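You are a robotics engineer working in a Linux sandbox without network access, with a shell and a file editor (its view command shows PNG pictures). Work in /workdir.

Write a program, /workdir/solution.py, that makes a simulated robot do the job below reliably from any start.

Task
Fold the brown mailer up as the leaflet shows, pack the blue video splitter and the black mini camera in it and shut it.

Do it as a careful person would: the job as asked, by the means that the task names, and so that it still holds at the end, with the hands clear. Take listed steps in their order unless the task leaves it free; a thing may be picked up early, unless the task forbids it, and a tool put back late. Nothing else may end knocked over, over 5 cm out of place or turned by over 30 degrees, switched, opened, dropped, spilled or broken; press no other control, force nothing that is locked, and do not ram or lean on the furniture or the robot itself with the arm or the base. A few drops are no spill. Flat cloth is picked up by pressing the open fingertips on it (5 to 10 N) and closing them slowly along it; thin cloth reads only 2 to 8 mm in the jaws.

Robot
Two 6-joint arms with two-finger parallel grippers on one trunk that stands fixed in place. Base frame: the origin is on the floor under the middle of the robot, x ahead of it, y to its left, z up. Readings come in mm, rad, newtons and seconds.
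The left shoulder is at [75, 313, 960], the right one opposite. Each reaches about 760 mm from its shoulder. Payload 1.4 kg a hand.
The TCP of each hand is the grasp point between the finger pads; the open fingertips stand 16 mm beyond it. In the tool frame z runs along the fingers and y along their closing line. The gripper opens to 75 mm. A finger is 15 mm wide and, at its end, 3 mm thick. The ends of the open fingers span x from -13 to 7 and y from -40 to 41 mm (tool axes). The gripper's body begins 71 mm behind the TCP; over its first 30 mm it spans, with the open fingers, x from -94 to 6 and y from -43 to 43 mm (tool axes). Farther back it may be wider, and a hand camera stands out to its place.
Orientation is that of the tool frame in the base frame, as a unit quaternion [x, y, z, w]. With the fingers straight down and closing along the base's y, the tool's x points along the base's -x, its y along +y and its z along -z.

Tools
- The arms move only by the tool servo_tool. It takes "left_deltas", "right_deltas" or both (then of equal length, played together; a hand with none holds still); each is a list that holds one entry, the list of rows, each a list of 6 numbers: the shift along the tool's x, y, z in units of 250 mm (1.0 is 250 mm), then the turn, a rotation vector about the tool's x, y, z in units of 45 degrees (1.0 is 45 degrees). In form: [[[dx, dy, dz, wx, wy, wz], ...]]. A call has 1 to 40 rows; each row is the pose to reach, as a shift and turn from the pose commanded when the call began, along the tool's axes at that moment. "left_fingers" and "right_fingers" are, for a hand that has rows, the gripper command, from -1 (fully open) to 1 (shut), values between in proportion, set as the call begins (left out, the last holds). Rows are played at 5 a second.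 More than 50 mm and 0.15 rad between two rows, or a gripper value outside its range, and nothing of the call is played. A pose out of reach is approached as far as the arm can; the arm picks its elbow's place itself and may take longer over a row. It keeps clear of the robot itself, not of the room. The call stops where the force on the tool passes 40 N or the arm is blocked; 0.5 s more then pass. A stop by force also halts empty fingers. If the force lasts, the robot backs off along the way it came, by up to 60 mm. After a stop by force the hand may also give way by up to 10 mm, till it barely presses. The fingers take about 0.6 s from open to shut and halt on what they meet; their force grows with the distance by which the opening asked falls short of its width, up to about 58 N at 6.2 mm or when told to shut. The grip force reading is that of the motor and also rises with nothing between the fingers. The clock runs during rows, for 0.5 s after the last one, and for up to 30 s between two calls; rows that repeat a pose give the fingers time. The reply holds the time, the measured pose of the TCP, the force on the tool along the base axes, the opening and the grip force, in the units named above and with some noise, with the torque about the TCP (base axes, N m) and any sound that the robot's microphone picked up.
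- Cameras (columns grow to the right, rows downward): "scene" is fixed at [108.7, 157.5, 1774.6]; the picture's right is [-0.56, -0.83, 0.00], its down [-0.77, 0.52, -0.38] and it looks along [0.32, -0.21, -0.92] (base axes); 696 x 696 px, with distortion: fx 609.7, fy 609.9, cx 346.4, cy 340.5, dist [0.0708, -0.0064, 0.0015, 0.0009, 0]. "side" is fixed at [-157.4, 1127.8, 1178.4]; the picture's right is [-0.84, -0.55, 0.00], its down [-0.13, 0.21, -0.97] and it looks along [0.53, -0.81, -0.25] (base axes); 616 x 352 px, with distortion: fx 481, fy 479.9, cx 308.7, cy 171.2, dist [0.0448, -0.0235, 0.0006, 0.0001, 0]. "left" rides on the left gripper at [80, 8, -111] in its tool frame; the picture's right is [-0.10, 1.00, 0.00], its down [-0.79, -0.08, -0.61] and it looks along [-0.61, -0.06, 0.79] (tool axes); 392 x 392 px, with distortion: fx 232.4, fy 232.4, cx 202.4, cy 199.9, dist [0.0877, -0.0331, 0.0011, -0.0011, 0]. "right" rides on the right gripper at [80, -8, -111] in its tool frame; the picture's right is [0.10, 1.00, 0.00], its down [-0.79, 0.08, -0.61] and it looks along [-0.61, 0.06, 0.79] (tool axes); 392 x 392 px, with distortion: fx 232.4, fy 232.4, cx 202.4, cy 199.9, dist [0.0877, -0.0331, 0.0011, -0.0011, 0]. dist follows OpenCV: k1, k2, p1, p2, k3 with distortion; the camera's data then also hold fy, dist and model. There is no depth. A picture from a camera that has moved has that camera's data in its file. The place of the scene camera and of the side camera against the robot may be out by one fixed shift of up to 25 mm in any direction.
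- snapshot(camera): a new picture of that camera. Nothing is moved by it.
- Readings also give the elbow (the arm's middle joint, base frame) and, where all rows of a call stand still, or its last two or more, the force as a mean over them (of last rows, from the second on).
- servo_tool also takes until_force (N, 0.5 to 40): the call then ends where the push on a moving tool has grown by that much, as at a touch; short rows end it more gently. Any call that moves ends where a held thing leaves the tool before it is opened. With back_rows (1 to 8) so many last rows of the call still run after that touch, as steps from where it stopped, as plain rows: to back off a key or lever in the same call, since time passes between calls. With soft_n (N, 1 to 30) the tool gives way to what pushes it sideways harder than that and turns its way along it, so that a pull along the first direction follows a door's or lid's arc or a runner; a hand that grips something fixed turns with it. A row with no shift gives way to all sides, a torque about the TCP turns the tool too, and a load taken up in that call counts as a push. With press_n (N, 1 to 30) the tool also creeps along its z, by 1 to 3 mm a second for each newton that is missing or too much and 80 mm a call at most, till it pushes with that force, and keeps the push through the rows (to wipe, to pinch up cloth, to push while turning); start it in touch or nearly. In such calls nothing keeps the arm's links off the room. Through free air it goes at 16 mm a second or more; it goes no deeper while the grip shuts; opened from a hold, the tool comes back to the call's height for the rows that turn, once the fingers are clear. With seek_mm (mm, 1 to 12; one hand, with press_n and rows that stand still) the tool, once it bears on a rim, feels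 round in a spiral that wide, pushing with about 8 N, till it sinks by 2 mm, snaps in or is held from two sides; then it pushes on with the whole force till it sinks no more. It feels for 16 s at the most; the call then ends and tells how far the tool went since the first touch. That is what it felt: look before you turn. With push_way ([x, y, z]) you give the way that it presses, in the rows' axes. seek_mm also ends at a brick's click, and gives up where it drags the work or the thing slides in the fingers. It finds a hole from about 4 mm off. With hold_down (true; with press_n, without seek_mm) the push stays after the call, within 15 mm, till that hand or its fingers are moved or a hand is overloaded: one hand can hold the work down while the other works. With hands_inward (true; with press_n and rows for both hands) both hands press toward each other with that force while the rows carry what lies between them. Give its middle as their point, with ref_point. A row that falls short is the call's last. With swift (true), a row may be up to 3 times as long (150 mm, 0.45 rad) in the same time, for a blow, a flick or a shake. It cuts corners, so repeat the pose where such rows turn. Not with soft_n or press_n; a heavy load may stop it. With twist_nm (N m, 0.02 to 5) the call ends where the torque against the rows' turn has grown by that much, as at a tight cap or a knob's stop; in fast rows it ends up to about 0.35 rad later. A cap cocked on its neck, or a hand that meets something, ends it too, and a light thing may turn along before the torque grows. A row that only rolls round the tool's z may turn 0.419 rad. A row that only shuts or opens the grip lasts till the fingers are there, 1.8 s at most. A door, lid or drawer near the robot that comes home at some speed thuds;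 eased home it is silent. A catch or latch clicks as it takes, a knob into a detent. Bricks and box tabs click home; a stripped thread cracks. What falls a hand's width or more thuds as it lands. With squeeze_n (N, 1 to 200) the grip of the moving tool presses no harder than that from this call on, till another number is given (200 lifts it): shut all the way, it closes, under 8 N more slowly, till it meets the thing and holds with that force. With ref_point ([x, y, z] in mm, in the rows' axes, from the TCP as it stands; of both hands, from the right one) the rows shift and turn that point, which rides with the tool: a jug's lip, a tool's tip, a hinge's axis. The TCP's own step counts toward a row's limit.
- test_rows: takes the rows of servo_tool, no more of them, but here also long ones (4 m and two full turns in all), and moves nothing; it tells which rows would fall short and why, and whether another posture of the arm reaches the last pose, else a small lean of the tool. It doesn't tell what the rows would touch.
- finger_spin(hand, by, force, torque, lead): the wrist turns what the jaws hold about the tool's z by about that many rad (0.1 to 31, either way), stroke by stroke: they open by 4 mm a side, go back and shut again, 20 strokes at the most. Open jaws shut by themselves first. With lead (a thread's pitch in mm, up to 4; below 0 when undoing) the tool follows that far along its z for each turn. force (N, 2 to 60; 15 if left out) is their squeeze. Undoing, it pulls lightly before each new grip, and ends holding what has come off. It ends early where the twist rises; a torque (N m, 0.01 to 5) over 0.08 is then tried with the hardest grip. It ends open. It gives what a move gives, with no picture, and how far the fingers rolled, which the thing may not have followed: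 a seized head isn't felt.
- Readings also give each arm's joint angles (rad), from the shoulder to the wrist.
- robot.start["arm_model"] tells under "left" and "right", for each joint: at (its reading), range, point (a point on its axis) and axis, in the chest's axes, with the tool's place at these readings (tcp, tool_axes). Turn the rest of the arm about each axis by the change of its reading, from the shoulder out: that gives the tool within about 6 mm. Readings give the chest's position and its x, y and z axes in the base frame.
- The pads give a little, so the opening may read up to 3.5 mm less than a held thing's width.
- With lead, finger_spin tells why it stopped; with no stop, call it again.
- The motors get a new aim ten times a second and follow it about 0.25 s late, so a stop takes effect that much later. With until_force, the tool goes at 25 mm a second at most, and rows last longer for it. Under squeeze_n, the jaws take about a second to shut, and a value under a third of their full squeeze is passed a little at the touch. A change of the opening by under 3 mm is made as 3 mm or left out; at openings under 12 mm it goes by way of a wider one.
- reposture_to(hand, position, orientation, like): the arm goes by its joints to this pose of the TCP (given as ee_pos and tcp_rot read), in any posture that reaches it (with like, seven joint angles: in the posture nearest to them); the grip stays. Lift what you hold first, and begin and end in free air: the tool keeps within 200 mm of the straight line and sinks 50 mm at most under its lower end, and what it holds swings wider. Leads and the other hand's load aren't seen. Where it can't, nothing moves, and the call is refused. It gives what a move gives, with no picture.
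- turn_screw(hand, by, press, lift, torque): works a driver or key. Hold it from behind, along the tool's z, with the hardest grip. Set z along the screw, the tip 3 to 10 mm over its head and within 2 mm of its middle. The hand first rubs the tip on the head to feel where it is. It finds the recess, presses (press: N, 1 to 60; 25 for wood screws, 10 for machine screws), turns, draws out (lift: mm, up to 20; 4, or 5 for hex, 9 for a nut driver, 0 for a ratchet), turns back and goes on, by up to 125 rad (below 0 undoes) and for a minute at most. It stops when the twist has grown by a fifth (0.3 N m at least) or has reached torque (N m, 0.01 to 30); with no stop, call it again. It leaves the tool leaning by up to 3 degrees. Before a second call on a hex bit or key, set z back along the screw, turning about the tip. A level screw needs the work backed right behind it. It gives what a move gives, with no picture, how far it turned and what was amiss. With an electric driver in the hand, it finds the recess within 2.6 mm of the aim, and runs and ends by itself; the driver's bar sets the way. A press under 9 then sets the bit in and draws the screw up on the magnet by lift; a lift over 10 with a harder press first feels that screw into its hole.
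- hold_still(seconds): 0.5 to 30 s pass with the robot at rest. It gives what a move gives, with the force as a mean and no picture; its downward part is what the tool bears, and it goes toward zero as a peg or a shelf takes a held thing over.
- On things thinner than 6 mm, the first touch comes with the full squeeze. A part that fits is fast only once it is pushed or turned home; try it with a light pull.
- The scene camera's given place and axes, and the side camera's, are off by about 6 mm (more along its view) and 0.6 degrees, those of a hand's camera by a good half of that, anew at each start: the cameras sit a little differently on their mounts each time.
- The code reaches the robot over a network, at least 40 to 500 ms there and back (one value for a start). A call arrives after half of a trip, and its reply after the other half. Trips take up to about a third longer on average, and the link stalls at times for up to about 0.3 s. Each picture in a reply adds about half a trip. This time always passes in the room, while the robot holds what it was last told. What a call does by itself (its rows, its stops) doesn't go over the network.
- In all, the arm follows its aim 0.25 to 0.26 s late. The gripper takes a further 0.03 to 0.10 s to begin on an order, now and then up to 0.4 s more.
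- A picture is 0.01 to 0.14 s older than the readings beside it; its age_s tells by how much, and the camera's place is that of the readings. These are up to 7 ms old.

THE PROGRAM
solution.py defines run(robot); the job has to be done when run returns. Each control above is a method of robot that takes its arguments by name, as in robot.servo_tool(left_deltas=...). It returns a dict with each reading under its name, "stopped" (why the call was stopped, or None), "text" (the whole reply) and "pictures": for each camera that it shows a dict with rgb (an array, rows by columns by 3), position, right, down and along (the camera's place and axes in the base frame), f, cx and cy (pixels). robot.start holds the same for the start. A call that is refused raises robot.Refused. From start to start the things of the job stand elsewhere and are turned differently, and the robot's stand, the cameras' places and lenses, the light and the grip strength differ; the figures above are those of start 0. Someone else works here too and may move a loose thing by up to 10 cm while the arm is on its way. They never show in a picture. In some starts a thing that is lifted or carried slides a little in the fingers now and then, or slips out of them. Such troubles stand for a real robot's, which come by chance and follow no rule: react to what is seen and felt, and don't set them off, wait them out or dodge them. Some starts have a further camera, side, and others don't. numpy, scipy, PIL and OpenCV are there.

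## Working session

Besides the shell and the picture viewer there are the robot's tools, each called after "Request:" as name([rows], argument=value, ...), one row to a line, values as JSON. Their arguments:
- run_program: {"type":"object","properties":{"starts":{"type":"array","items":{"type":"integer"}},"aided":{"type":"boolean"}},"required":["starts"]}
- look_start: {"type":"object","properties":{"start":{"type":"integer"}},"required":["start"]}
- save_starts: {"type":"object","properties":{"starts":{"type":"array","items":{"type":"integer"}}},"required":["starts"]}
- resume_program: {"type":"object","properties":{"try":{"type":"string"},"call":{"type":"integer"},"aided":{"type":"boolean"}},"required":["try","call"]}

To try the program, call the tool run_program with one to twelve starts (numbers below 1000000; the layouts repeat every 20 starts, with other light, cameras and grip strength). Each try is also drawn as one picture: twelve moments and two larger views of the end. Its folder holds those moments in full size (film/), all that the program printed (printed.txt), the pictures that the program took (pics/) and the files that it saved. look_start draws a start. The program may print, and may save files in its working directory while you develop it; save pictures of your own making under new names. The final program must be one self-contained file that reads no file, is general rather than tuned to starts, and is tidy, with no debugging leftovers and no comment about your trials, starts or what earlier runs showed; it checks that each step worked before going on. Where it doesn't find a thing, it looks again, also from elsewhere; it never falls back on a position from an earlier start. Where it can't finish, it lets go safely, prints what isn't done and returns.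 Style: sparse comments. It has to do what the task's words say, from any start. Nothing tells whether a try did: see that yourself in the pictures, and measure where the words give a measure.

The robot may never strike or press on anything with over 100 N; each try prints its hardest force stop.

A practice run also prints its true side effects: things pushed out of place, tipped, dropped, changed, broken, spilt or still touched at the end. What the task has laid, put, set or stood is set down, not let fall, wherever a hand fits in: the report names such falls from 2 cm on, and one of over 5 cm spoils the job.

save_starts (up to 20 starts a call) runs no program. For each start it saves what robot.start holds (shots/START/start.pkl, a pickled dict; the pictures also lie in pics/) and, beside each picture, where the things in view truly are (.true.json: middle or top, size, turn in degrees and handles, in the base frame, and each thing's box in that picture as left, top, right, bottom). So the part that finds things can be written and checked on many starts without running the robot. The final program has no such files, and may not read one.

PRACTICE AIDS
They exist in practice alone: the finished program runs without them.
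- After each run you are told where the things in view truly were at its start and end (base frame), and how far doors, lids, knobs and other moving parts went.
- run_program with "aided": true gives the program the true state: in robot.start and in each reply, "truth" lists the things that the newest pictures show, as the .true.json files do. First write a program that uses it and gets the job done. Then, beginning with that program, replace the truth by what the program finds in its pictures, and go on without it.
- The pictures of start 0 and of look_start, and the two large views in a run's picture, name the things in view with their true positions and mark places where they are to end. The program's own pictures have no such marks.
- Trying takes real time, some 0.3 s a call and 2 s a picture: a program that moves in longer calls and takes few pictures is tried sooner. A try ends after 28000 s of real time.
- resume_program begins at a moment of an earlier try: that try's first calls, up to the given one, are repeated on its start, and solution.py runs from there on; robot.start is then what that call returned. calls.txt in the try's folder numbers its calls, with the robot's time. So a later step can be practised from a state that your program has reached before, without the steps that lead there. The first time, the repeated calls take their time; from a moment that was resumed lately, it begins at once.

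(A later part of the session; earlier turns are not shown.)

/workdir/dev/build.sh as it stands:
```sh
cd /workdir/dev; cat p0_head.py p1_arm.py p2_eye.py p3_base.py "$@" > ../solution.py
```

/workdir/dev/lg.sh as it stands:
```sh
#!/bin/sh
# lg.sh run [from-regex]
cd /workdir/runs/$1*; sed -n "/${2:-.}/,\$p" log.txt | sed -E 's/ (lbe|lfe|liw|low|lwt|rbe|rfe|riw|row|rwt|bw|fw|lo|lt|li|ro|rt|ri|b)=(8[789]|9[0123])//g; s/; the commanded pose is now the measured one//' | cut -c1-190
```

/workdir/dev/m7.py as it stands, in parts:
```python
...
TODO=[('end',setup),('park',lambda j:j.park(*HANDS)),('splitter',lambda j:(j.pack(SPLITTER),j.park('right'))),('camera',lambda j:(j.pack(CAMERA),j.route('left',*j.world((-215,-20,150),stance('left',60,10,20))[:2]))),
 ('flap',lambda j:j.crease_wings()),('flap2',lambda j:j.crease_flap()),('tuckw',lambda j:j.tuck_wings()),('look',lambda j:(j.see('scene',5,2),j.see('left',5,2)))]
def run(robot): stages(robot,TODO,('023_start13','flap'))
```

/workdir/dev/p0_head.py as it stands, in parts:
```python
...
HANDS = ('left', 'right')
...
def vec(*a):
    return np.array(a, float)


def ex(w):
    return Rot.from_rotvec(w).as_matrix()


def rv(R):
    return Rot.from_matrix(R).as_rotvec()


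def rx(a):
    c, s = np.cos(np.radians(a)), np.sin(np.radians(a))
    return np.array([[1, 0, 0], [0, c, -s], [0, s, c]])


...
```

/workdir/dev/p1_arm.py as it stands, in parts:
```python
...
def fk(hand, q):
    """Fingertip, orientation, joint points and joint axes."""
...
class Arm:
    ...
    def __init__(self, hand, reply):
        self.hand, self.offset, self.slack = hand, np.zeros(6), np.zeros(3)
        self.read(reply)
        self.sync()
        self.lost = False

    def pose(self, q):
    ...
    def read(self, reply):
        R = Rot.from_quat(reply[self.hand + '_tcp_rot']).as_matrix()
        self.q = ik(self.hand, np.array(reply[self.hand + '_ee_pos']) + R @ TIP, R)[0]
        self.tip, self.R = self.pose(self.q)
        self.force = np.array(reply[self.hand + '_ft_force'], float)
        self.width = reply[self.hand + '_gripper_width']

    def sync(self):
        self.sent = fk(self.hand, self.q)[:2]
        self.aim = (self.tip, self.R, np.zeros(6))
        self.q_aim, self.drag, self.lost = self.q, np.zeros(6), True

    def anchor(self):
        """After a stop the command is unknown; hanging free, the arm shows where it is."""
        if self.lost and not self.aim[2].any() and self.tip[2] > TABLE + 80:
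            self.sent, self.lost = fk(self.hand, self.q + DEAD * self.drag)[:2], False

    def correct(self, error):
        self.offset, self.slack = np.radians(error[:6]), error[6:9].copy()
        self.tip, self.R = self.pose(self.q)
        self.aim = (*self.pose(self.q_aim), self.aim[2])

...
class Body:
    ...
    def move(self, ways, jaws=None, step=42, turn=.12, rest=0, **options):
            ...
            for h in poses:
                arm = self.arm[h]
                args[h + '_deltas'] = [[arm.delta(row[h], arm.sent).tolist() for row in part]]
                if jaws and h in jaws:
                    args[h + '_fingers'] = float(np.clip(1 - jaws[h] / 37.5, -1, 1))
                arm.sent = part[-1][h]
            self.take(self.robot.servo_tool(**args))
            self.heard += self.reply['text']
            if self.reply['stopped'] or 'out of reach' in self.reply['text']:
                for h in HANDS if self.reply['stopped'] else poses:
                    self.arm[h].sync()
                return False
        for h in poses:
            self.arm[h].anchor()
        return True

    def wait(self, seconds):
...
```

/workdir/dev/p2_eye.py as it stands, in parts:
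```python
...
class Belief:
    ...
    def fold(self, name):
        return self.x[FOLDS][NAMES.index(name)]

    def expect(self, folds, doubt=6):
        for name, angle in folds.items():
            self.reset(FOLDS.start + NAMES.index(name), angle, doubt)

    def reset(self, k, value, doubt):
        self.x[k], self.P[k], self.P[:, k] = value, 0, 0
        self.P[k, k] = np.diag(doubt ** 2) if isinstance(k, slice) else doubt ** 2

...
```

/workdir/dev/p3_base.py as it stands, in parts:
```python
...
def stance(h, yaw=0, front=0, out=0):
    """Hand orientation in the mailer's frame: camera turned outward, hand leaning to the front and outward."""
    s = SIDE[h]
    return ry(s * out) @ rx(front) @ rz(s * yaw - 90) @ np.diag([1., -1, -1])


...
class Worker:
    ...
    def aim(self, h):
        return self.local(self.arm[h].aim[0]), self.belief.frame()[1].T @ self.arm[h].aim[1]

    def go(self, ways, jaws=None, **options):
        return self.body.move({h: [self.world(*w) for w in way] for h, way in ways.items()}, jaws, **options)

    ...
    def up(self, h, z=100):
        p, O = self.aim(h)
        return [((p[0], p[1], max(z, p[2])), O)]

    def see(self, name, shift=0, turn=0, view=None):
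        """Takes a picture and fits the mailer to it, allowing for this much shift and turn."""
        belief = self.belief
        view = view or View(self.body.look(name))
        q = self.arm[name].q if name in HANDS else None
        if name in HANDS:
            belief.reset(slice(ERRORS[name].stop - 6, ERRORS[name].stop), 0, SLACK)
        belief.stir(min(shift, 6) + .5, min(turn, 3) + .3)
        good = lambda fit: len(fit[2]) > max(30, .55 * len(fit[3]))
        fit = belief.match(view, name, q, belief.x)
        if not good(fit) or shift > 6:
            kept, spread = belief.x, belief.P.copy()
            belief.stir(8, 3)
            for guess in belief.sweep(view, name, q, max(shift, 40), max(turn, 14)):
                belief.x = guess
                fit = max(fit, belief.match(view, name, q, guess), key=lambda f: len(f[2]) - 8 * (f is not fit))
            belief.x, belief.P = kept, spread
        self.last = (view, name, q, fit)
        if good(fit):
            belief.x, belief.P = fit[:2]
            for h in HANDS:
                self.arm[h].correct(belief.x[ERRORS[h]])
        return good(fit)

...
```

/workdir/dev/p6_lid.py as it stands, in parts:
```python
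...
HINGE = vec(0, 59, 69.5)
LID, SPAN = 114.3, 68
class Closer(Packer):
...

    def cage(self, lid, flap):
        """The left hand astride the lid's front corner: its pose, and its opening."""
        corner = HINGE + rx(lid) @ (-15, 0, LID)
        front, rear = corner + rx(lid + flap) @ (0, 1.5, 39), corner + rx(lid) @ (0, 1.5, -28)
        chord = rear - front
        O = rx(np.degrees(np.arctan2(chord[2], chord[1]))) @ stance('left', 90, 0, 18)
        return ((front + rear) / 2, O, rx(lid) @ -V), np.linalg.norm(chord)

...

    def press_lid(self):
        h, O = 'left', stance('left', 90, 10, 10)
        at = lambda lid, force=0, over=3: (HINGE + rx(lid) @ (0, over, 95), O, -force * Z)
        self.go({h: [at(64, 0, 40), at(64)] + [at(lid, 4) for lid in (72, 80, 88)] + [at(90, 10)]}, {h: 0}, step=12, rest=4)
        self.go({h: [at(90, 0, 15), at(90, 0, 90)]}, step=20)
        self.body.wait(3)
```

```bash
cd /workdir; sh dev/lg.sh 025 | cut -c1-200
```

```text
== flap call 190 wall 1
route:12 #191 421s L -176,58,185 e-2,-1,-1 F0,-4,-1 w50/0 l=-0 @381,-12,-87
  see left OK 172 178 pose 369.5,-13.6,-86.8 moved -1.0,1.3,-0.2 f=89
take_wing:3 #193 423s L -131,59,141 e2,-0,-0 F-1,-0,2 w50/0 l=-0 @381,-12,-87
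take_wing:4 #194 425s L -131,59,141 e2,-1,-1 F-0,-1,1 w2/59 l=0 @381,-12,-87
route:12 #195 430s R 175,58,185 e1,-2,-1 F-1,-4,-1 w50/0 l=0 @381,-12,-87
  see right OK 190 202 pose 369.6,-15.6,-86.7 moved 0.1,-2.0,0.1 f=89
take_wing:3 #197 432s R 131,59,141 e-2,0,-0 F0,-1,1 w50/0 l=0 @381,-12,-87
take_wing:4 #198 434s R 131,57,141 e-2,-2,-1 F1,-1,2 w2/59 l=0 @382,-12,-87
crease_win:4 #199 438s L -115,26,143 e-0,-1,1 F1,3,0 w2/59 | R 114,26,141 e-1,-1,-0 F0,2,-1 w2/59 l=0 llw=58 rlw=61 @382,-14,-85
   TEXT ['left hand out of reach, approached as far as the arm can: row 6 (row 6: the arm would meet the other arm; short by 2.0 mm and 0.052 rad)']
crease_win:4 #200 440s L -92,23,143 e0,0,0 F-4,-1,0 w2/59 | R 89,23,141 e0,0,0 F4,-2,-0 w2/59 l=1 llw=96 rlw=101 @384,-14,-86
crease_win:4 #201 443s L -117,31,143 e0,2,1 F1,2,2 w2/58 | R 117,31,141 e-1,2,0 F2,-3,-1 w2/59 l=0 llw=54 rlw=57 @385,-14,-85
crease_win:5 #202 444s L -118,29,141 e-1,0,-1 F1,1,-0 w18/0 | R 118,30,140 e1,1,-1 F0,-1,-0 w18/0 l=0 llw=48 rlw=51 @385,-14,-85
crease_win:6 #203 445s L -137,5,172 e1,-1,-2 F1,1,-1 w18/0 | R 138,3,174 e-0,-3,-0 F-0,4,1 w18/0 l=0 llw=48 rlw=51 @385,-14,-85
== flap2 call 203 wall 43
route:12 #204 448s R 106,-57,100 e1,-2,-2 F1,1,2 w45/0 llw=48 rlw=51 @385,-14,-85
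  see right OK 194 215 pose 369.3,-16.1,-85.1 moved -0.3,-0.5,1.6 f=89 lw=48 rw=50
pinch_side:5 #206 450s R 107,-12,47 e2,-4,-3 F0,-2,2 w45/0 l=0 llw=48 rlw=51 @385,-14,-85
pinch_side:6 #207 452s R 106,-11,48 e1,-3,-2 F1,-2,1 w9/59 l=0 llw=48 rlw=51 @385,-14,-85
pinch_side:7 #208 454s R 106,-13,46 e1,-5,-4 F1,-4,9 w9/59 l=0 llw=48 rlw=51 @385,-14,-85
route:12 #209 457s L -92,57,260 e2,-1,-7 F-0,-3,-2 w50/0 l=0 llw=48 rlw=51 @385,-14,-85
crease_fla:5 #210 458s L -50,54,210 e2,-4,-7 F-1,-1,2 w50/0 l=0 llw=48 rlw=51 @385,-14,-85
crease_fla:6 #211 460s L -50,55,207 e2,-3,-9 F-0,-0,0 w2/59 l=4 llw=48 rlw=51 tf=-3 @385,-14,-85
crease_fla:7 #212 464s L -53,73,194 e-1,4,0 F1,-3,4 w2/59 bw=86 l=-8 llw=48 rlw=50 tf=73 @385,-14,-85
crease_fla:8 #213 466s L -53,90,179 e-1,2,8 F0,-2,6 w2/59 bw=84 l=-16 llw=48 rlw=50 tf=104 @385,-14,-85
crease_fla:9 #214 468s L -52,22,197 e0,-0,-3 F5,4,0 w2/59 l=9 llw=48 rlw=45 tf=50 @385,-14,-85
crease_fla:10 #215 470s L -51,22,197 e1,-1,-3 F3,2,1 w22/0 l=4 llw=48 rlw=45 tf=50 @385,-14,-85
crease_fla:11 #216 471s L -90,-10,222 e0,-2,-4 F4,1,0 w22/0 l=2 llw=48 rlw=45 tf=51 @385,-14,-85
leave_side:2 #217 472s R 106,-10,48 e1,-2,-2 F1,-3,-0 w9/59 l=2 llw=48 rlw=45 tf=51 @385,-14,-85
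leave_side:3 #218 474s R 107,-10,48 e2,-2,-2 F1,-2,1 w35/0 l=2 llw=48 rlw=45 tf=51 @385,-14,-85
leave_side:4 #219 475s R 108,-57,102 e3,-3,0 F-1,3,-1 w35/0 l=2 llw=48 rlw=45 tf=51 @385,-14,-85
  see right OK 156 170 pose 370.4,-15.7,-84.8 moved 1.1,0.4,0.3 f=89 f=51 lw=48 rw=45
== tuckw call 220 wall 89
tuck_wings:4 #221 482s L -120,51,210 e1,-3,-6 F-2,-4,-2 w68/0 l=2 llw=48 rlw=45 tf=51 @385,-14,-85
tuck_wings:4 #222 486s R 121,51,213 e-0,-3,-3 F1,-5,-1 w68/0 l=2 llw=48 rlw=45 tf=51 @385,-14,-85
tuck_wings:5 #223 488s L -121,52,160 e1,-2,-6 F-1,-2,1 w68/0 | R 122,51,163 e0,-3,-3 F0,1,1 w68/0 l=2 llw=48 rlw=45 tf=51 @385,-14,-85
tuck_wings:7 #224 490s L -88,50,156 e3,-4,-7 F-2,-2,-0 w68/0 | R 89,51,161 e-2,-3,-2 F1,-1,1 w68/0 l=1 llw=72 rlw=70 tf=51 @385,-14,-85
tuck_wings:7 #225 492s L -68,46,150 e6,-6,-7 F-4,-2,1 w68/0 | R 70,46,154 e-4,-6,-3 F1,-1,2 w68/0 l=4 llw=102 rlw=101 tf=51 @385,-14,-85
tuck_wings:9 #226 494s L -69,19,135 e4,-8,-7 F-2,2,2 w68/1 | R 68,16,136 e-4,-11,-6 F0,1,0 w68/0 l=15 llw=100 rlw=101 tf=51 @380,-14,-85
tuck_wings:9 #227 496s L -68,2,125 e4,-5,-4 F-0,3,1 w68/1 | R 70,-1,126 e-2,-8,-3 F-1,5,1 w68/1 l=27 llw=102 rlw=101 tf=51 @374,-14,-85
tuck_wings:9 #228 498s L -70,-15,109 e2,-1,-3 F-1,1,3 w68/1 | R 69,-18,109 e-3,-4,-2 F-1,2,1 w68/1 l=44 llw=101 rlw=100 tf=51 @369,-13,-84
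tuck_wings:11 #229 500s L -129,-6,184 e1,-1,-2 F1,-1,-2 w68/0 | R 132,-7,186 e2,-3,0 F-1,1,-2 w68/0 l=20 llw=80 rlw=80 tf=51 @364,-13,-83
== look call 229 wall 115
  see scene OK 246 262 pose 350.9,-14.6,-83.9 moved -19.6,1.1,0.9 f=89 l=21 f=52 lw=80 rw=80
  see left OK 101 110 pose 351.3,-14.5,-83.6 moved 0.5,0.2,0.3 f=89 l=20 f=51 lw=80 rw=80
== end call 231 wall 119
```

View /workdir/runs/025_start13/film.png

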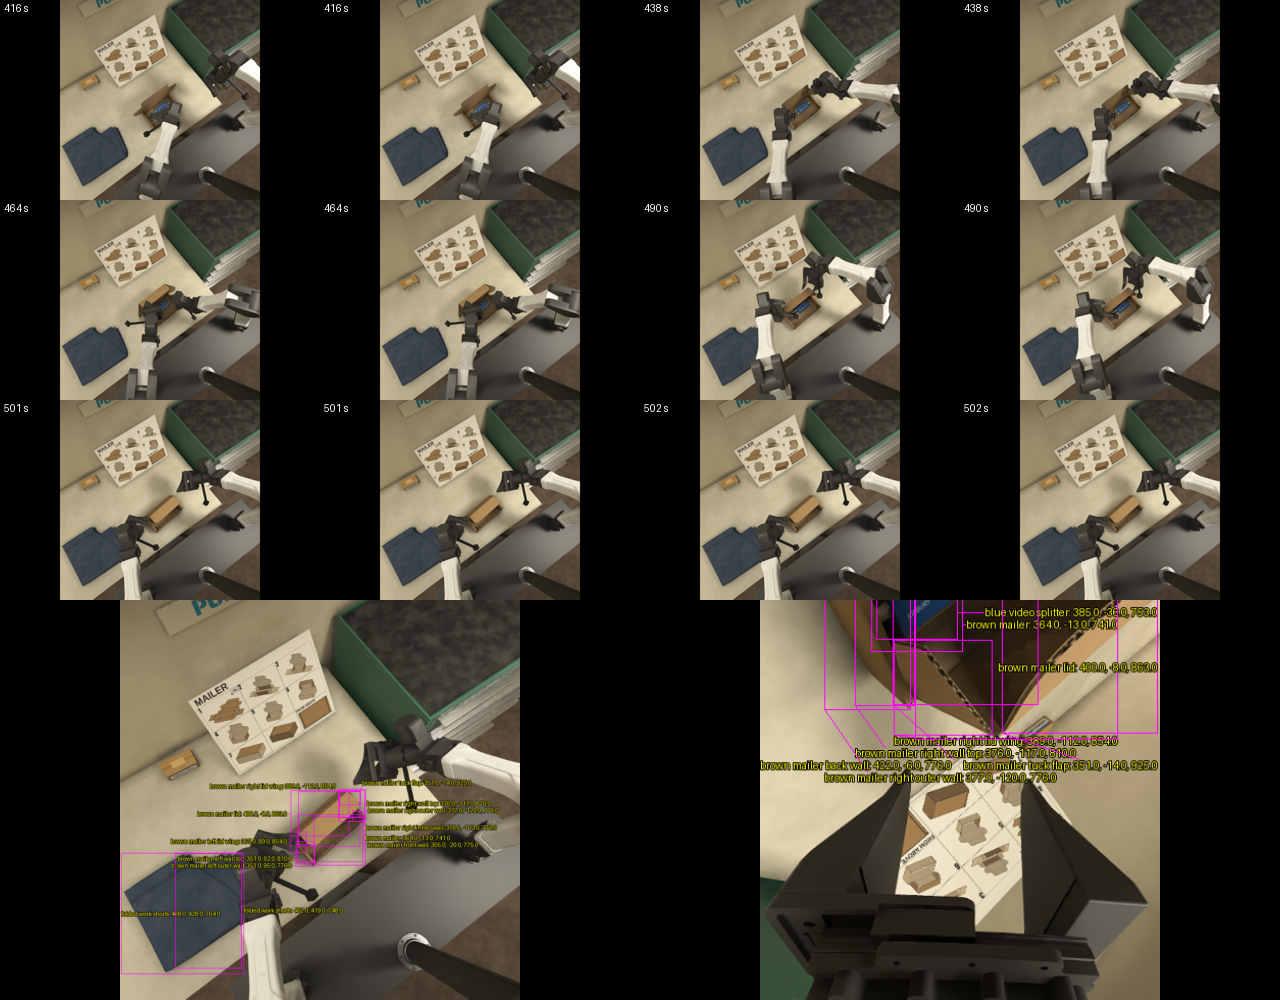

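```bash
cd /workdir/dev; python3 - <<'E'
s=open('p6_lid.py').read()
a=s.index("    def cage"); b=s.index("    def press_lid")
s=s[:a]+'''    def cage(self, lid, flap, above=0):
        """The left hand with one fingertip on the flap and the other behind the lid."""
        front = HINGE + rx(lid) @ (-15, 0, LID) + rx(lid + flap) @ (0, 1.5, 44)
        lean = max(lid - 90 + np.degrees(np.arcsin(.9 * np.sin(np.radians(flap)))), -4)
        O = rx(lean) @ stance('left', 90, 0, 8)
        return front + rx(lean) @ (0, 26, above), O

    def tuck_flap(self):
        h, lid, flap = 'left', self.belief.fold('lid'), self.belief.fold('flap')
        p, O = self.cage(lid, flap, 25)
        self.go({'right': [((230, -40, 150), stance('right', 30, 10, 10))], h: [(p + (-90, -10, 25), stance(h, 60, 10, 15)), (p, O)]}, {h: 52}, rest=1)
        for rows in (((lid, flap, 4, 0), (lid + 2, 70, 0, 1), (lid + 5, 85, 0, 2)), ((35, 96, 0, 3), (44, 106, 0, 4)), ((48, 115, 0, 4),), ((56, 115, 0, 4), (63, 112, 0, 4))):
            self.go({h: [(*self.cage(a, b, c), force * vec(0, .4, -1)) for a, b, c, force in rows]}, step=7, rest=1)
        O = stance(h, 90, 15, 8)
        on_lid = lambda lid, force: (HINGE + rx(lid) @ (-15, 2, 72) - 38 * O[:, 1] * np.sign(O[1, 1]), O, force * rx(lid) @ -V)
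        self.go({h: [on_lid(65, 5)]}, {h: 75}, step=7)
        self.go({h: [on_lid(75, 6), on_lid(88, 8)]}, step=7, rest=2)
        self.go({h: [(on_lid(88, 0)[0] + z * Z, O) for z in (10, 70)]}, step=20)
        self.belief.expect({'lid': 86, 'flap': 90}, 4)

'''+s[b:]
s=s.replace("[at(64, 0, 40), at(64)] + [at(lid, 4) for lid in (72, 80, 88)] + [at(90, 10)]","[at(90, 0, 60), at(90, 0, 20), at(90, 4), at(91, 12)]")
open('p6_lid.py','w').write(s)
s=open('m7.py').read()
s=s.replace("j.see('left',5,2)))]","j.see('left',5,2))),('tuckf',lambda j:j.tuck_flap()),('press',lambda j:j.press_lid())]").replace("('023_start13','flap')","('025_start13','look')")
open('m7.py','w').write(s)
E
sh build.sh p4_fold.py p5_pack.py p6_lid.py dbg.py m7.py; timeout 250 python3 dry.py 13 2>&1 | tail -30
```

```text
   grip the video splitter 643,-294,-82 98,15,18 room 17
   grip the mini camera 660,191,100 190,35,0 room 34
   grip the mini camera 395,172,-25 245,5,0 room 24
start 13 time 179 calls 76
```

Request:
resume_program(try="025_start13", call=229, aided=true)

```text
start 13: the program ran to its end; ended at 532 s after 13 calls; force stops 0; side effects: post box lid is still touched; post box flap is still touched; picture: runs/026_start13/film.png
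truly, at the start (base frame, mm): brown mailer middle [376.0, 4.0, 741.0], turned -97.0 degrees; blue video splitter middle [643.0, -294.0, 750.0], turned -82.0 degrees; brown mailer inside top [380.0, 3.0, 743.0], turned -97.0 degrees; black mini camera middle [660.0, 191.0, 751.0], turned 100.0 degrees; folded work shorts middle [408.0, 428.0, 764.0], turned -89.0 degrees; folded work shorts middle [402.0, 419.0, 748.0], turned -91.0 degrees; top tool cabinet drawer middle [551.0, -750.0, 872.0], slid to 0.0 (shut 0.0, open 375.0); brown mailer left inner wall middle [403.0, 219.0, 741.0], turned to 0.0 degrees (shut 90.0, open 0.0); second tool cabinet drawer middle [551.0, -750.0, 779.0], slid to 0.0 (shut 0.0, open 375.0); brown mailer right inner wall middle [348.0, -211.0, 741.0], turned to 0.0 degrees (shut 90.0, open 0.0); brown mailer left wall top middle [398.0, 182.0, 741.0], turned to 0.0 degrees (shut 90.0, open 0.0); brown mailer right wall top middle [353.0, -175.0, 741.0], turned to 0.0 degrees (shut 90.0, open 0.0); third tool cabinet drawer middle [551.0, -750.0, 685.0], slid to 0.0 (shut 0.0, open 375.0); brown mailer left front ear middle [301.0, 146.0, 741.0], turned to -0.0 degrees (shut 90.0, open 0.0); brown mailer left outer wall middle [394.0, 145.0, 741.0], turned to -0.0 degrees (shut 90.0, open 0.0); brown mailer right outer wall middle [358.0, -137.0, 741.0], turned to -0.0 degrees (shut 90.0, open 0.0)
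truly, at the end (base frame, mm): brown mailer middle [295.0, -24.0, 751.0], turned -82.0 degrees; blue video splitter middle [334.0, -43.0, 759.0], turned 98.0 degrees; brown mailer inside top [299.0, -23.0, 753.0], turned -82.0 degrees; black mini camera middle [325.0, 38.0, 762.0], turned -82.0 degrees; brown mailer tuck flap middle [321.0, -25.0, 921.0], turned to 98.8 degrees (shut 90.0, open 0.0); brown mailer lid middle [355.0, -19.0, 871.0], turned to 10.2 degrees (shut 90.0, open 0.0); brown mailer left lid wing middle [319.0, 88.0, 873.0], turned to 57.5 degrees (shut 90.0, open 0.0); brown mailer left wall top middle [286.0, 79.0, 822.0], turned to 93.8 degrees (shut 90.0, open 0.0); brown mailer right lid wing middle [349.0, -131.0, 867.0], turned to 57.8 degrees (shut 90.0, open 0.0); brown mailer back wall middle [356.0, -16.0, 781.0], turned to 89.2 degrees (shut 90.0, open 0.0); brown mailer front wall middle [239.0, -32.0, 790.0], turned to 89.5 degrees (shut 90.0, open 0.0); brown mailer left inner wall middle [284.0, 76.0, 788.0], turned to 85.6 degrees (shut 90.0, open 0.0); brown mailer right wall top middle [315.0, -129.0, 816.0], turned to 94.8 degrees (shut 90.0, open 0.0); brown mailer left back ear middle [316.0, 84.0, 785.0], turned to 89.5 degrees (shut 90.0, open 0.0); brown mailer left outer wall middle [283.0, 83.0, 789.0], turned to 89.6 degrees (shut 90.0, open 0.0); brown mailer right inner wall middle [311.0, -125.0, 782.0], turned to 85.5 degrees (shut 90.0, open 0.0)
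truly, parts that move: top tool cabinet drawer slides from 0 (shut) to 375 (open) mm: 0 at the start, 0 to 0 on the way, 0 at the end; brown mailer left inner wall turns from 90 (shut) to 0 (open) degrees: 0 at the start, 0 to 91.8 on the way, 85.6 at the end; second tool cabinet drawer slides from 0 (shut) to 375 (open) mm: 0 at the start, 0 to 0 on the way, 0 at the end; brown mailer right inner wall turns from 90 (shut) to 0 (open) degrees: 0 at the start, 0 to 90.6 on the way, 85.5 at the end; brown mailer left wall top turns from 90 (shut) to 0 (open) degrees: 0 at the start, 0 to 94.9 on the way, 93.8 at the end; brown mailer right wall top turns from 90 (shut) to 0 (open) degrees: 0 at the start, 0 to 94.9 on the way, 94.8 at the end; third tool cabinet drawer slides from 0 (shut) to 375 (open) mm: 0 at the start, 0 to 0 on the way, 0 at the end; brown mailer left front ear turns from 90 (shut) to 0 (open) degrees: -0 at the start, -0 to 89.5 on the way, 89.5 at the end
```

```bash
cd /workdir; sh dev/lg.sh 026 | cut -c1-200
```

```text
== look call 229 wall 128
  see scene OK 245 260 pose 350.8,-14.7,-83.9 moved -19.6,1.0,0.8 f=89 l=21 f=52 lw=80 rw=80
  see left OK 101 115 pose 351.2,-14.5,-83.7 moved 0.4,0.2,0.3 f=89 l=20 f=51 lw=80 rw=80
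== tuckf call 231 wall 132
tuck_flap:3 #232 507s L -14,2,209 e1,-5,-7 F-3,-3,-1 w52/0 | R 231,-44,148 e1,-4,-2 F0,-0,1 w68/0 l=20 llw=80 rlw=80 tf=51 @364,-13,-83
tuck_flap:5 #233 510s L -14,-5,157 e1,-0,-2 F2,2,3 w52/0 l=23 llw=83 rlw=81 tf=93 @364,-13,-83
tuck_flap:5 #234 512s L -12,-6,129 e3,13,8 F-0,1,4 w52/3 l=28 llw=86 riw=86 rlw=84 rwt=94 tf=122 @364,-13,-83
tuck_flap:5 #235 514s L -14,-10,112 e1,5,2 F-1,-3,6 w52/2 l=41 llw=88 riw=86 rlw=88 tf=122 @364,-13,-83
tuck_flap:5 #236 516s L -12,-20,91 e3,5,1 F1,3,2 w52/3 l=58 llw=88 riw=86 rlw=88 tf=123 @364,-13,-83
tuck_flap:8 #237 517s L -12,-28,100 e1,15,8 F-1,0,6 w75/0 l=44 llw=88 riw=86 rlw=88 tf=100 @361,-14,-82
tuck_flap:9 #238 520s L -12,-26,89 e2,23,25 F-1,-1,16 w75/1 l=50 llw=88 riw=86 rlw=88 tf=103 @361,-14,-82
tuck_flap:10 #239 522s L -17,-53,130 e-3,-4,-4 F1,0,-1 w75/0 l=34 llw=87 riw=86 rlw=87 tf=74 @335,-13,-82
== press call 239 wall 168
press_lid:3 #240 526s L -7,27,121 e-7,63,50 F-7,4,27 w60/55 l=23 liw=86 llw=58 lwt=95 riw=86 rlw=58 rwt=95 tf=126 @322,-25,-80 tilt 26
press_lid:4 #241 528s L -7,-39,153 e-7,-3,-7 F-3,-2,-3 w60/56 l=10 liw=86 llw=58 lwt=95 riw=86 rlw=58 rwt=95 tf=99 @295,-23,-82 tilt 5
wait #242 532s  l=10 liw=86 llw=58 lwt=94 riw=86 rlw=58 rwt=95 tf=99 @295,-24,-82 tilt 5
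== end call 242 wall 190
```

```bash
cd /workdir/dev; python3 - <<'E'
s=open('p6_lid.py').read()
a=s.index("    def cage"); b=s.index("    def press_lid")
s=s[:a]+'''    def cage(self, lid, height, lean, forward=0, down=0):
        """The left hand with one fingertip behind the lid and the other ahead of it, over the flap."""
        return HINGE + rx(lid) @ (0, 1.5, height) - rx(lean) @ (0, 26, 0), stance('left', 90, lean, 8), vec(0, -forward, -down)

    def tuck_flap(self):
        h, lid = 'left', self.belief.fold('lid')
        p, O, _ = self.cage(lid, 165, 0)
        p[1] = self.cage(lid, 100, 0)[0][1] + 5
        self.go({'right': [((230, -40, 150), stance('right', 30, 10, 10))], h: [(p + (-90, -10, 5), stance(h, 60, 10, 15)), (p, O)]}, {h: 52}, rest=1)
        for rows in (((lid - 3, 104, 4, 0, 2), (lid + 5, 98, 10, 2, 4)), ((35, 88, 12, 2.5, 6), (45, 73, 12, 1.5, 7)), ((52, 65, 12, 0, 7),), ((58, 63, 12, -.5, 7),),
                     ((66, 62, 12, -.5, 7), (76, 66, 8, 0, 8)), ((88, 70, -3, 0, 10),)):
            self.go({h: [self.cage(*row) for row in rows]}, step=7, rest=1)
        p, O, _ = self.cage(88, 70, -3)
        self.go({h: [(p + (0, -4, 12), O), (p + (0, -4, 70), O)]}, step=20)
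        self.belief.expect({'lid': 86, 'flap': 90}, 4)

'''+s[b:]
open('p6_lid.py','w').write(s)
s=open('m7.py').read()
s=s.replace("('025_start13','look')","('026_start13','tuckf')")
open('m7.py','w').write(s)
E
sh build.sh p4_fold.py p5_pack.py p6_lid.py dbg.py m7.py; timeout 250 python3 dry.py 13 2>&1 | tail -3; grep -h -A3 "out of reach" ../runs/*/log.txt | cut -c1-210 | head -30
```

```text
   grip the mini camera 660,191,100 190,35,0 room 34
   grip the mini camera 395,172,-25 245,5,0 room 24
start 13 time 178 calls 76
   TEXT ['left hand out of reach, approached as far as the arm can: row 12 (row 12: the arm would meet the other arm; short by 9.0 mm and 0.035 rad)']
a130 24.9 cmd [-26.7  -0.   98.9] tip [-74.7  -2.3 125. ] F [-0.6 -4.2  0.4]  [([388.0, 78.0, 741.0], -107.0, 0)]
a90 28.1 cmd [-108.     0.   128.5] tip [-159.8    2.6  141.4] F [ 2.1 -5.3 -1.2]  [([388.0, 78.0, 741.0], -107.0, 0)]
a45 30.2 cmd [-197.4   -0.    91.4] tip [-241.9    4.4   89. ] F [ 3.3 -4.5  0.5]  [([388.0, 78.0, 741.0], -107.0, 0)]
--
   TEXT ["right hand out of reach, approached as far as the arm can: row 3 (row 3: the arm would meet the robot's body; short by 11.0 mm and 0.0 rad)"]
land 4.6 cmd [-169.  -88.   -8.] tip [-170.8  -85.7    0.6] F [ 0.5 -1.1  5.5]  [([388.0, 78.0, 741.0], -107.0, 0)]
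push 6.2 cmd [-137.  -88.   -3.] tip [-135.5  -88.     0.9] F [0.4 0.2 1.1]  [([383.0, 60.0, 742.0], -103.0, 0)]
rise 8.2 cmd [-137.  -88.   12.] tip [-135.7  -86.6    9.6] F [ 0.1  1.7 -0.9]  [([383.0, 60.0, 742.0], -103.0, 0)]
--
   TEXT ['left hand out of reach, approached as far as the arm can: row 7 (row 7: the arm would meet the other arm; short by 3.0 mm and 0.035 rad)']
a150 17.2 cmd [-71.2 -88.   21.5] tip [-72.5 -88.3  26.5] F [-1.2 -2.2  0.9]  [([383.0, 60.0, 742.0], -103.0, 0)]
a90 18.8 cmd [-105.  -88.   41.] tip [-106.8  -88.5   41.7] F [ 1.4  2.8 -1.9]  [([383.0, 60.0, 742.0], -103.0, 0)]
a45 20.0 cmd [-132.6  -88.    29.6] tip [-135.6  -87.6   32.7] F [ 1.  -2.3  0.5]  [([383.0, 60.0, 742.0], -103.0, 0)]
--
   TEXT ['left hand out of reach, approached as far as the arm can: row 5 (row 5: joint 4 at its end (1 is at the shoulder); short by 6.0 mm and 0.0 rad)']
land 3.2 cmd [-166.5  197.    -8. ] tip [-147.3  109.4   94.1] F [-0.7  4.5  0.1]  [([388.0, 78.0, 741.0], -107.0, 0)]
push 4.9 cmd [-134.5  197.    -3. ] tip [-116.5  111.7   92.1] F [-0.2 -0.5 -2.4]  [([388.0, 78.0, 741.0], -107.0, 0)]
rise 6.9 cmd [-134.5  197.    12. ] tip [-115.9  117.5  119.5] F [ 0.2 -5.2 -0.1]  [([388.0, 78.0, 741.0], -107.0, 0)]
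--
   TEXT ['left hand out of reach, approached as far as the arm can: row 1 (row 1: joint 4 at its end (1 is at the shoulder); short by 3.0 mm and 0.0 rad)']
a60 9.3 cmd [-119.  197.   41.] tip [-108.5  118.2  140.5] F [-0.7 -2.   0.7]  [([388.0, 78.0, 741.0], -107.0, 0)]
a20 10.3 cmd [-138.8  197.    17.4] tip [-128.   110.3  106.1] F [-0.3  7.1 -0.5]  [([388.0, 78.0, 741.0], -107.0, 0)]
a90 11.6 cmd [-96.5 197.   47. ] tip [-85.7 119.3 145.1] F [-0.4 -1.3  0.4]  [([388.0, 78.0, 741.0], -107.0, 0)]
--
   TEXT ['left hand out of reach, approached as far as the arm can: row 7 (row 7: joint 4 at its end (1 is at the shoulder); short by 28.0 mm and 0.122 rad)']
TEST -90 0 55 40
   TEXT ['left hand out of reach, approached as far as the arm can: row 1 (row 1: joint 4 at its end (1 is at the shoulder); short by 34.0 mm and 0.122 rad)']
   TEXT ['left hand out of reach, approached as far as the arm can: row 7 (row 7: joint 4 at its end (1 is at the shoulder); short by 11.0 mm and 0.035 rad)']
push 5.4 cmd [-226.5   -9.9   37.9] tip [-226.5   -9.9   37.9] F [ 1.3 -1.1  0.2]  [([388.0, 78.0, 741.0], -107.0, 0)]
```

Request:
resume_program(try="026_start13", call=231, aided=true)

```text
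start 13: the program ran to its end; ended at 531 s after 11 calls; force stops 0; side effects: none; picture: runs/027_start13/film.png
truly, at the start (base frame, mm): brown mailer middle [376.0, 4.0, 741.0], turned -97.0 degrees; blue video splitter middle [643.0, -294.0, 750.0], turned -82.0 degrees; brown mailer inside top [380.0, 3.0, 743.0], turned -97.0 degrees; black mini camera middle [660.0, 191.0, 751.0], turned 100.0 degrees; folded work shorts middle [408.0, 428.0, 764.0], turned -89.0 degrees; folded work shorts middle [402.0, 419.0, 748.0], turned -91.0 degrees; top tool cabinet drawer middle [551.0, -750.0, 872.0], slid to 0.0 (shut 0.0, open 375.0); brown mailer left inner wall middle [403.0, 219.0, 741.0], turned to 0.0 degrees (shut 90.0, open 0.0); second tool cabinet drawer middle [551.0, -750.0, 779.0], slid to 0.0 (shut 0.0, open 375.0); brown mailer right inner wall middle [348.0, -211.0, 741.0], turned to 0.0 degrees (shut 90.0, open 0.0); brown mailer left wall top middle [398.0, 182.0, 741.0], turned to 0.0 degrees (shut 90.0, open 0.0); brown mailer right wall top middle [353.0, -175.0, 741.0], turned to 0.0 degrees (shut 90.0, open 0.0); third tool cabinet drawer middle [551.0, -750.0, 685.0], slid to 0.0 (shut 0.0, open 375.0); brown mailer left front ear middle [301.0, 146.0, 741.0], turned to -0.0 degrees (shut 90.0, open 0.0); brown mailer left outer wall middle [394.0, 145.0, 741.0], turned to -0.0 degrees (shut 90.0, open 0.0); brown mailer right outer wall middle [358.0, -137.0, 741.0], turned to -0.0 degrees (shut 90.0, open 0.0)
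truly, at the end (base frame, mm): brown mailer middle [366.0, -12.0, 741.0], turned -84.0 degrees; blue video splitter middle [387.0, -36.0, 753.0], turned 97.0 degrees; black mini camera middle [375.0, 49.0, 754.0], turned -85.0 degrees; brown mailer tuck flap middle [291.0, -20.0, 849.0], turned to 42.1 degrees (shut 90.0, open 0.0); brown mailer lid middle [371.0, -11.0, 834.0], turned to 63.7 degrees (shut 90.0, open 0.0); brown mailer front wall middle [308.0, -19.0, 775.0], turned to 91.0 degrees (shut 90.0, open 0.0); brown mailer left lid wing middle [350.0, 84.0, 811.0], turned to 88.6 degrees (shut 90.0, open 0.0); brown mailer right lid wing middle [372.0, -110.0, 811.0], turned to 88.6 degrees (shut 90.0, open 0.0); brown mailer left wall top middle [354.0, 93.0, 810.0], turned to 87.7 degrees (shut 90.0, open 0.0); brown mailer right wall top middle [378.0, -117.0, 809.0], turned to 92.5 degrees (shut 90.0, open 0.0); brown mailer back wall middle [424.0, -5.0, 776.0], turned to 91.1 degrees (shut 90.0, open 0.0); brown mailer right inner wall middle [377.0, -113.0, 776.0], turned to 86.9 degrees (shut 90.0, open 0.0); brown mailer left outer wall middle [354.0, 96.0, 776.0], turned to 89.6 degrees (shut 90.0, open 0.0); brown mailer right outer wall middle [378.0, -120.0, 776.0], turned to 89.6 degrees (shut 90.0, open 0.0)
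truly, parts that move: top tool cabinet drawer slides from 0 (shut) to 375 (open) mm: 0 at the start, 0 to 0 on the way, 0 at the end; brown mailer left inner wall turns from 90 (shut) to 0 (open) degrees: 0 at the start, 0 to 91.7 on the way, 91.7 at the end; second tool cabinet drawer slides from 0 (shut) to 375 (open) mm: 0 at the start, 0 to 0 on the way, 0 at the end; brown mailer right inner wall turns from 90 (shut) to 0 (open) degrees: 0 at the start, 0 to 90.6 on the way, 86.9 at the end; brown mailer left wall top turns from 90 (shut) to 0 (open) degrees: 0 at the start, 0 to 87.7 on the way, 87.7 at the end; brown mailer right wall top turns from 90 (shut) to 0 (open) degrees: 0 at the start, 0 to 93.4 on the way, 92.5 at the end; third tool cabinet drawer slides from 0 (shut) to 375 (open) mm: 0 at the start, 0 to 0 on the way, 0 at the end; brown mailer left front ear turns from 90 (shut) to 0 (open) degrees: -0 at the start, -0 to 89.5 on the way, 89.5 at the end
```

```bash
cd /workdir; sh dev/lg.sh 027 | cut -c1-200
```

```text
== tuckf call 231 wall 7
tuck_flap:4 #232 507s L 1,0,218 e1,-5,-7 F-2,-2,-1 w52/0 | R 231,-43,149 e1,-3,-1 F0,-1,1 w68/0 l=20 llw=80 rlw=80 tf=51 @364,-13,-83
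tuck_flap:7 #233 510s L 2,-12,154 e2,-5,-1 F5,4,6 w52/2 l=25 llw=84 rlw=82 tf=97 @364,-13,-83
tuck_flap:7 #234 512s L -8,-44,96 e-8,-27,-21 F0,-1,3 w52/0 l=71 llw=89 rlw=89 tf=58 @365,-12,-84
tuck_flap:7 #235 514s L -9,-42,85 e-9,-25,-21 F1,-1,5 w52/0 l=78 llw=89 rlw=89 tf=56 @366,-12,-84
tuck_flap:7 #236 515s L -9,-40,79 e-9,-21,-20 F-1,-1,4 w52/0 l=82 llw=89 rlw=89 tf=54 @366,-12,-84
tuck_flap:7 #237 517s L -9,-42,73 e-9,-11,-10 F-3,-4,6 w52/0 l=86 llw=89 rlw=89 tf=48 @366,-12,-84
tuck_flap:7 #238 519s L -9,-42,75 e-9,-5,1 F-3,-3,12 w52/0 l=87 llw=89 rlw=89 tf=44 @366,-12,-84
tuck_flap:9 #239 521s L -2,-45,139 e-2,-4,-6 F-2,-0,-2 w52/0 l=62 llw=89 rlw=89 tf=44 @366,-12,-84
== press call 239 wall 40
press_lid:3 #240 525s L -0,-46,74 e-0,-10,4 F1,-2,18 w0/44 l=87 llw=89 rlw=89 tf=35 @366,-12,-84
press_lid:4 #241 527s L -0,-41,153 e-0,-5,-6 F-1,-1,-2 w0/45 l=64 llw=89 rlw=89 tf=42 @366,-12,-84
wait #242 531s  l=64 llw=89 rlw=89 tf=42 @366,-12,-84
== end call 242 wall 61
```

```bash
cd /workdir/dev; python3 - <<'E'
s=open('p6_lid.py').read()
s=s.replace('''        for rows in (((lid - 3, 104, 4, 0, 2), (lid + 5, 98, 10, 2, 4)), ((35, 88, 12, 2.5, 6), (45, 73, 12, 1.5, 7)), ((52, 65, 12, 0, 7),), ((58, 63, 12, -.5, 7),),
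                     ((66, 62, 12, -.5, 7), (76, 66, 8, 0, 8)), ((88, 70, -3, 0, 10),)):''','''        for rows in (((lid - 3, 104, 4, 0, 1), (lid + 3, 96, 10, 0, 2)), ((30, 86, 14, 0, 3), (38, 76, 14, 0, 4)), ((46, 68, 14, 0, 4),), ((56, 63, 14, 0, 4),),
                     ((66, 62, 12, 0, 4),), ((76, 66, 8, 0, 5),), ((88, 70, -3, 0, 8),)):''')
open('p6_lid.py','w').write(s)
s=open('p1_arm.py').read()
a=s.index("    def anchor"); b=s.index("    def correct")
s=s[:a]+'''    def anchor(self):
        """Hanging free, the arm shows whether its command is where it is thought to be."""
        (p, R), (p0, R0) = fk(self.hand, self.q)[:2], fk(self.hand, self.q_aim)[:2]
        turn = rv(R @ R0.T)
        if not self.aim[2].any() and (np.linalg.norm(p - p0) > 4 or np.linalg.norm(turn) > .025):
            self.sent = self.sent[0] + .85 * (p - p0), ex(.85 * turn) @ self.sent[1]
            self.aim, self.q_aim = (self.tip, self.R, np.zeros(6)), self.q

'''+s[b:]
s=s.replace("        self.sync()\n        self.lost = False\n","        self.sync()\n").replace("self.q_aim, self.drag, self.lost = self.q, np.zeros(6), True","self.q_aim, self.drag = self.q, np.zeros(6)")
s=s.replace('''            if self.reply['stopped'] or 'out of reach' in self.reply['text']:
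                for h in HANDS if self.reply['stopped'] else poses:
                    self.arm[h].sync()
                return False
        for h in poses:
            self.arm[h].anchor()
        return True
''','''            short = [h for h in poses if h + ' hand out of reach' in self.reply['text']
                     and np.linalg.norm(fk(h, self.arm[h].q)[0] - self.arm[h].sent[0]) > 25]
            if self.reply['stopped'] or short:
                for h in HANDS if self.reply['stopped'] else short:
                    self.arm[h].sync()
                return False
        return True
''')
open('p1_arm.py','w').write(s)
s=open('p3_base.py').read()
s=s.replace('''        if name in HANDS:
            belief.reset(slice''','''        if name in HANDS:
            self.arm[name].anchor()
            belief.reset(slice''')
open('p3_base.py','w').write(s)
s=open('m7.py').read()
s=s.replace("('tuckf',lambda j:j.tuck_flap())","('tuckf',lambda j:(j.go({h:j.up(h,200) for h in HANDS},rest=1),j.see('left',2,1),j.see('right',2,1),j.tuck_flap()))")
open('m7.py','w').write(s)
E
sh build.sh p4_fold.py p5_pack.py p6_lid.py dbg.py m7.py; timeout 250 python3 dry.py 13 2>&1 | tail -3
```

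```text
   grip the mini camera 660,191,100 190,35,0 room 34
   grip the mini camera 395,172,-25 245,5,0 room 24
start 13 time 181 calls 78
```

Request:
resume_program(try="026_start13", call=231, aided=true)

```text
start 13: the program ran to its end; ended at 536 s after 15 calls; force stops 0; side effects: none; picture: runs/028_start13/film.png
truly, at the start (base frame, mm): brown mailer middle [376.0, 4.0, 741.0], turned -97.0 degrees; blue video splitter middle [643.0, -294.0, 750.0], turned -82.0 degrees; brown mailer inside top [380.0, 3.0, 743.0], turned -97.0 degrees; black mini camera middle [660.0, 191.0, 751.0], turned 100.0 degrees; folded work shorts middle [408.0, 428.0, 764.0], turned -89.0 degrees; folded work shorts middle [402.0, 419.0, 748.0], turned -91.0 degrees; top tool cabinet drawer middle [551.0, -750.0, 872.0], slid to 0.0 (shut 0.0, open 375.0); brown mailer left inner wall middle [403.0, 219.0, 741.0], turned to 0.0 degrees (shut 90.0, open 0.0); second tool cabinet drawer middle [551.0, -750.0, 779.0], slid to 0.0 (shut 0.0, open 375.0); brown mailer right inner wall middle [348.0, -211.0, 741.0], turned to 0.0 degrees (shut 90.0, open 0.0); brown mailer left wall top middle [398.0, 182.0, 741.0], turned to 0.0 degrees (shut 90.0, open 0.0); brown mailer right wall top middle [353.0, -175.0, 741.0], turned to 0.0 degrees (shut 90.0, open 0.0); third tool cabinet drawer middle [551.0, -750.0, 685.0], slid to 0.0 (shut 0.0, open 375.0); brown mailer left front ear middle [301.0, 146.0, 741.0], turned to -0.0 degrees (shut 90.0, open 0.0); brown mailer left outer wall middle [394.0, 145.0, 741.0], turned to -0.0 degrees (shut 90.0, open 0.0); brown mailer right outer wall middle [358.0, -137.0, 741.0], turned to -0.0 degrees (shut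 90.0, open 0.0)
truly, at the end (base frame, mm): brown mailer middle [364.0, -13.0, 741.0], turned -83.0 degrees; blue video splitter middle [385.0, -36.0, 753.0], turned 97.0 degrees; black mini camera middle [372.0, 48.0, 754.0], turned -84.0 degrees; brown mailer lid middle [364.0, -13.0, 807.0], turned to 91.3 degrees (shut 90.0, open 0.0); brown mailer front wall middle [305.0, -20.0, 775.0], turned to 89.3 degrees (shut 90.0, open 0.0); brown mailer tuck flap middle [308.0, -19.0, 774.0], turned to 88.3 degrees (shut 90.0, open 0.0); brown mailer left wall top middle [351.0, 92.0, 810.0], turned to 87.6 degrees (shut 90.0, open 0.0); brown mailer right wall top middle [376.0, -117.0, 809.0], turned to 94.8 degrees (shut 90.0, open 0.0); brown mailer left lid wing middle [353.0, 84.0, 782.0], turned to 89.1 degrees (shut 90.0, open 0.0); brown mailer back wall middle [422.0, -6.0, 776.0], turned to 91.0 degrees (shut 90.0, open 0.0); brown mailer right lid wing middle [377.0, -110.0, 782.0], turned to 88.1 degrees (shut 90.0, open 0.0); brown mailer left inner wall middle [352.0, 88.0, 776.0], turned to 91.7 degrees (shut 90.0, open 0.0); brown mailer right inner wall middle [376.0, -114.0, 775.0], turned to 85.5 degrees (shut 90.0, open 0.0); brown mailer left outer wall middle [351.0, 95.0, 776.0], turned to 89.6 degrees (shut 90.0, open 0.0); brown mailer right outer wall middle [377.0, -120.0, 776.0], turned to 89.6 degrees (shut 90.0, open 0.0)
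truly, parts that move: top tool cabinet drawer slides from 0 (shut) to 375 (open) mm: 0 at the start, 0 to 0 on the way, 0 at the end; brown mailer left inner wall turns from 90 (shut) to 0 (open) degrees: 0 at the start, 0 to 91.7 on the way, 91.7 at the end; second tool cabinet drawer slides from 0 (shut) to 375 (open) mm: 0 at the start, 0 to 0 on the way, 0 at the end; brown mailer right inner wall turns from 90 (shut) to 0 (open) degrees: 0 at the start, 0 to 90.6 on the way, 85.5 at the end; brown mailer left wall top turns from 90 (shut) to 0 (open) degrees: 0 at the start, 0 to 87.7 on the way, 87.6 at the end; brown mailer right wall top turns from 90 (shut) to 0 (open) degrees: 0 at the start, 0 to 94.9 on the way, 94.8 at the end; third tool cabinet drawer slides from 0 (shut) to 375 (open) mm: 0 at the start, 0 to 0 on the way, 0 at the end; brown mailer left front ear turns from 90 (shut) to 0 (open) degrees: -0 at the start, -0 to 89.5 on the way, 89.5 at the end
```

```bash
cd /workdir; sh dev/lg.sh 028 | cut -c1-200
```

```text
== tuckf call 231 wall 7
stages:6 #232 503s L -127,16,199 e1,-1,-1 F1,0,-1 w68/0 | R 134,9,201 e2,-2,1 F0,0,-2 w68/0 l=20 llw=80 rlw=80 tf=51 @364,-13,-83
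  see left OK 127 149 pose 351.3,-14.4,-83.4 moved 0.1,0.1,0.2 f=89 l=20 f=51 lw=79 rw=80
  see right OK 119 130 pose 350.5,-13.9,-82.9 moved -0.8,0.5,0.5 f=89 l=20 f=50 lw=80 rw=80
tuck_flap:4 #235 509s L 0,1,219 e0,-4,-6 F-4,-3,-2 w52/0 | R 231,-43,149 e1,-3,-1 F-0,0,0 w68/0 l=20 llw=80 rlw=80 tf=51 @364,-13,-83
tuck_flap:7 #236 513s L 0,-6,155 e0,-3,1 F3,2,4 w52/0 l=23 llw=83 rlw=82 tf=100 @364,-13,-83
tuck_flap:7 #237 516s L -0,-14,120 e-0,-2,-4 F-1,0,5 w52/2 l=40 llw=88 riw=86 rlw=88 rwt=95 tf=115 @364,-13,-83
tuck_flap:7 #238 517s L -1,-18,112 e-1,-3,0 F-0,-2,8 w52/3 l=46 llw=88 riw=86 rlw=88 rwt=95 tf=114 @364,-13,-83
tuck_flap:7 #239 519s L -1,-24,100 e-1,-6,0 F-0,-2,8 w52/3 l=58 llw=88 riw=86 rlw=88 rwt=95 tf=109 @364,-13,-83
   TEXT ['stopped in row 3 (left hand): the held thing left the tool']
tuck_flap:7 #240 521s L -1,-29,87 e0,0,0 F-0,1,0 w52/0 l=74 llw=89 riw=86 rlw=88 rwt=95 tf=102 @364,-13,-83
tuck_flap:7 #241 522s L -1,-33,78 e-1,-2,-6 F-2,-3,4 w52/1 l=82 llw=89 riw=86 rlw=88 rwt=95 tf=97 @364,-13,-83
tuck_flap:7 #242 523s L -2,-34,71 e-2,3,-4 F-1,-2,7 w52/0 l=91 llw=89 riw=86 rlw=88 rwt=95 tf=88 @364,-13,-83
tuck_flap:9 #243 525s L -2,-43,142 e-2,-2,-3 F0,-1,-3 w52/0 l=91 llw=89 riw=86 rlw=88 rwt=95 tf=88 @364,-13,-83
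== press call 243 wall 57
press_lid:3 #244 529s L -7,-43,68 e-7,-7,-3 F-0,0,16 w0/44 l=91 llw=89 riw=86 rlw=88 rwt=95 tf=88 @364,-13,-83
press_lid:4 #245 532s L 1,-38,157 e1,-2,-2 F0,1,-2 w0/44 l=91 llw=89 riw=86 rlw=88 rwt=95 tf=88 @364,-13,-83
wait #246 535s  l=91 llw=89 riw=86 rlw=88 rwt=95 tf=88 @364,-13,-83
== end call 246 wall 71
```

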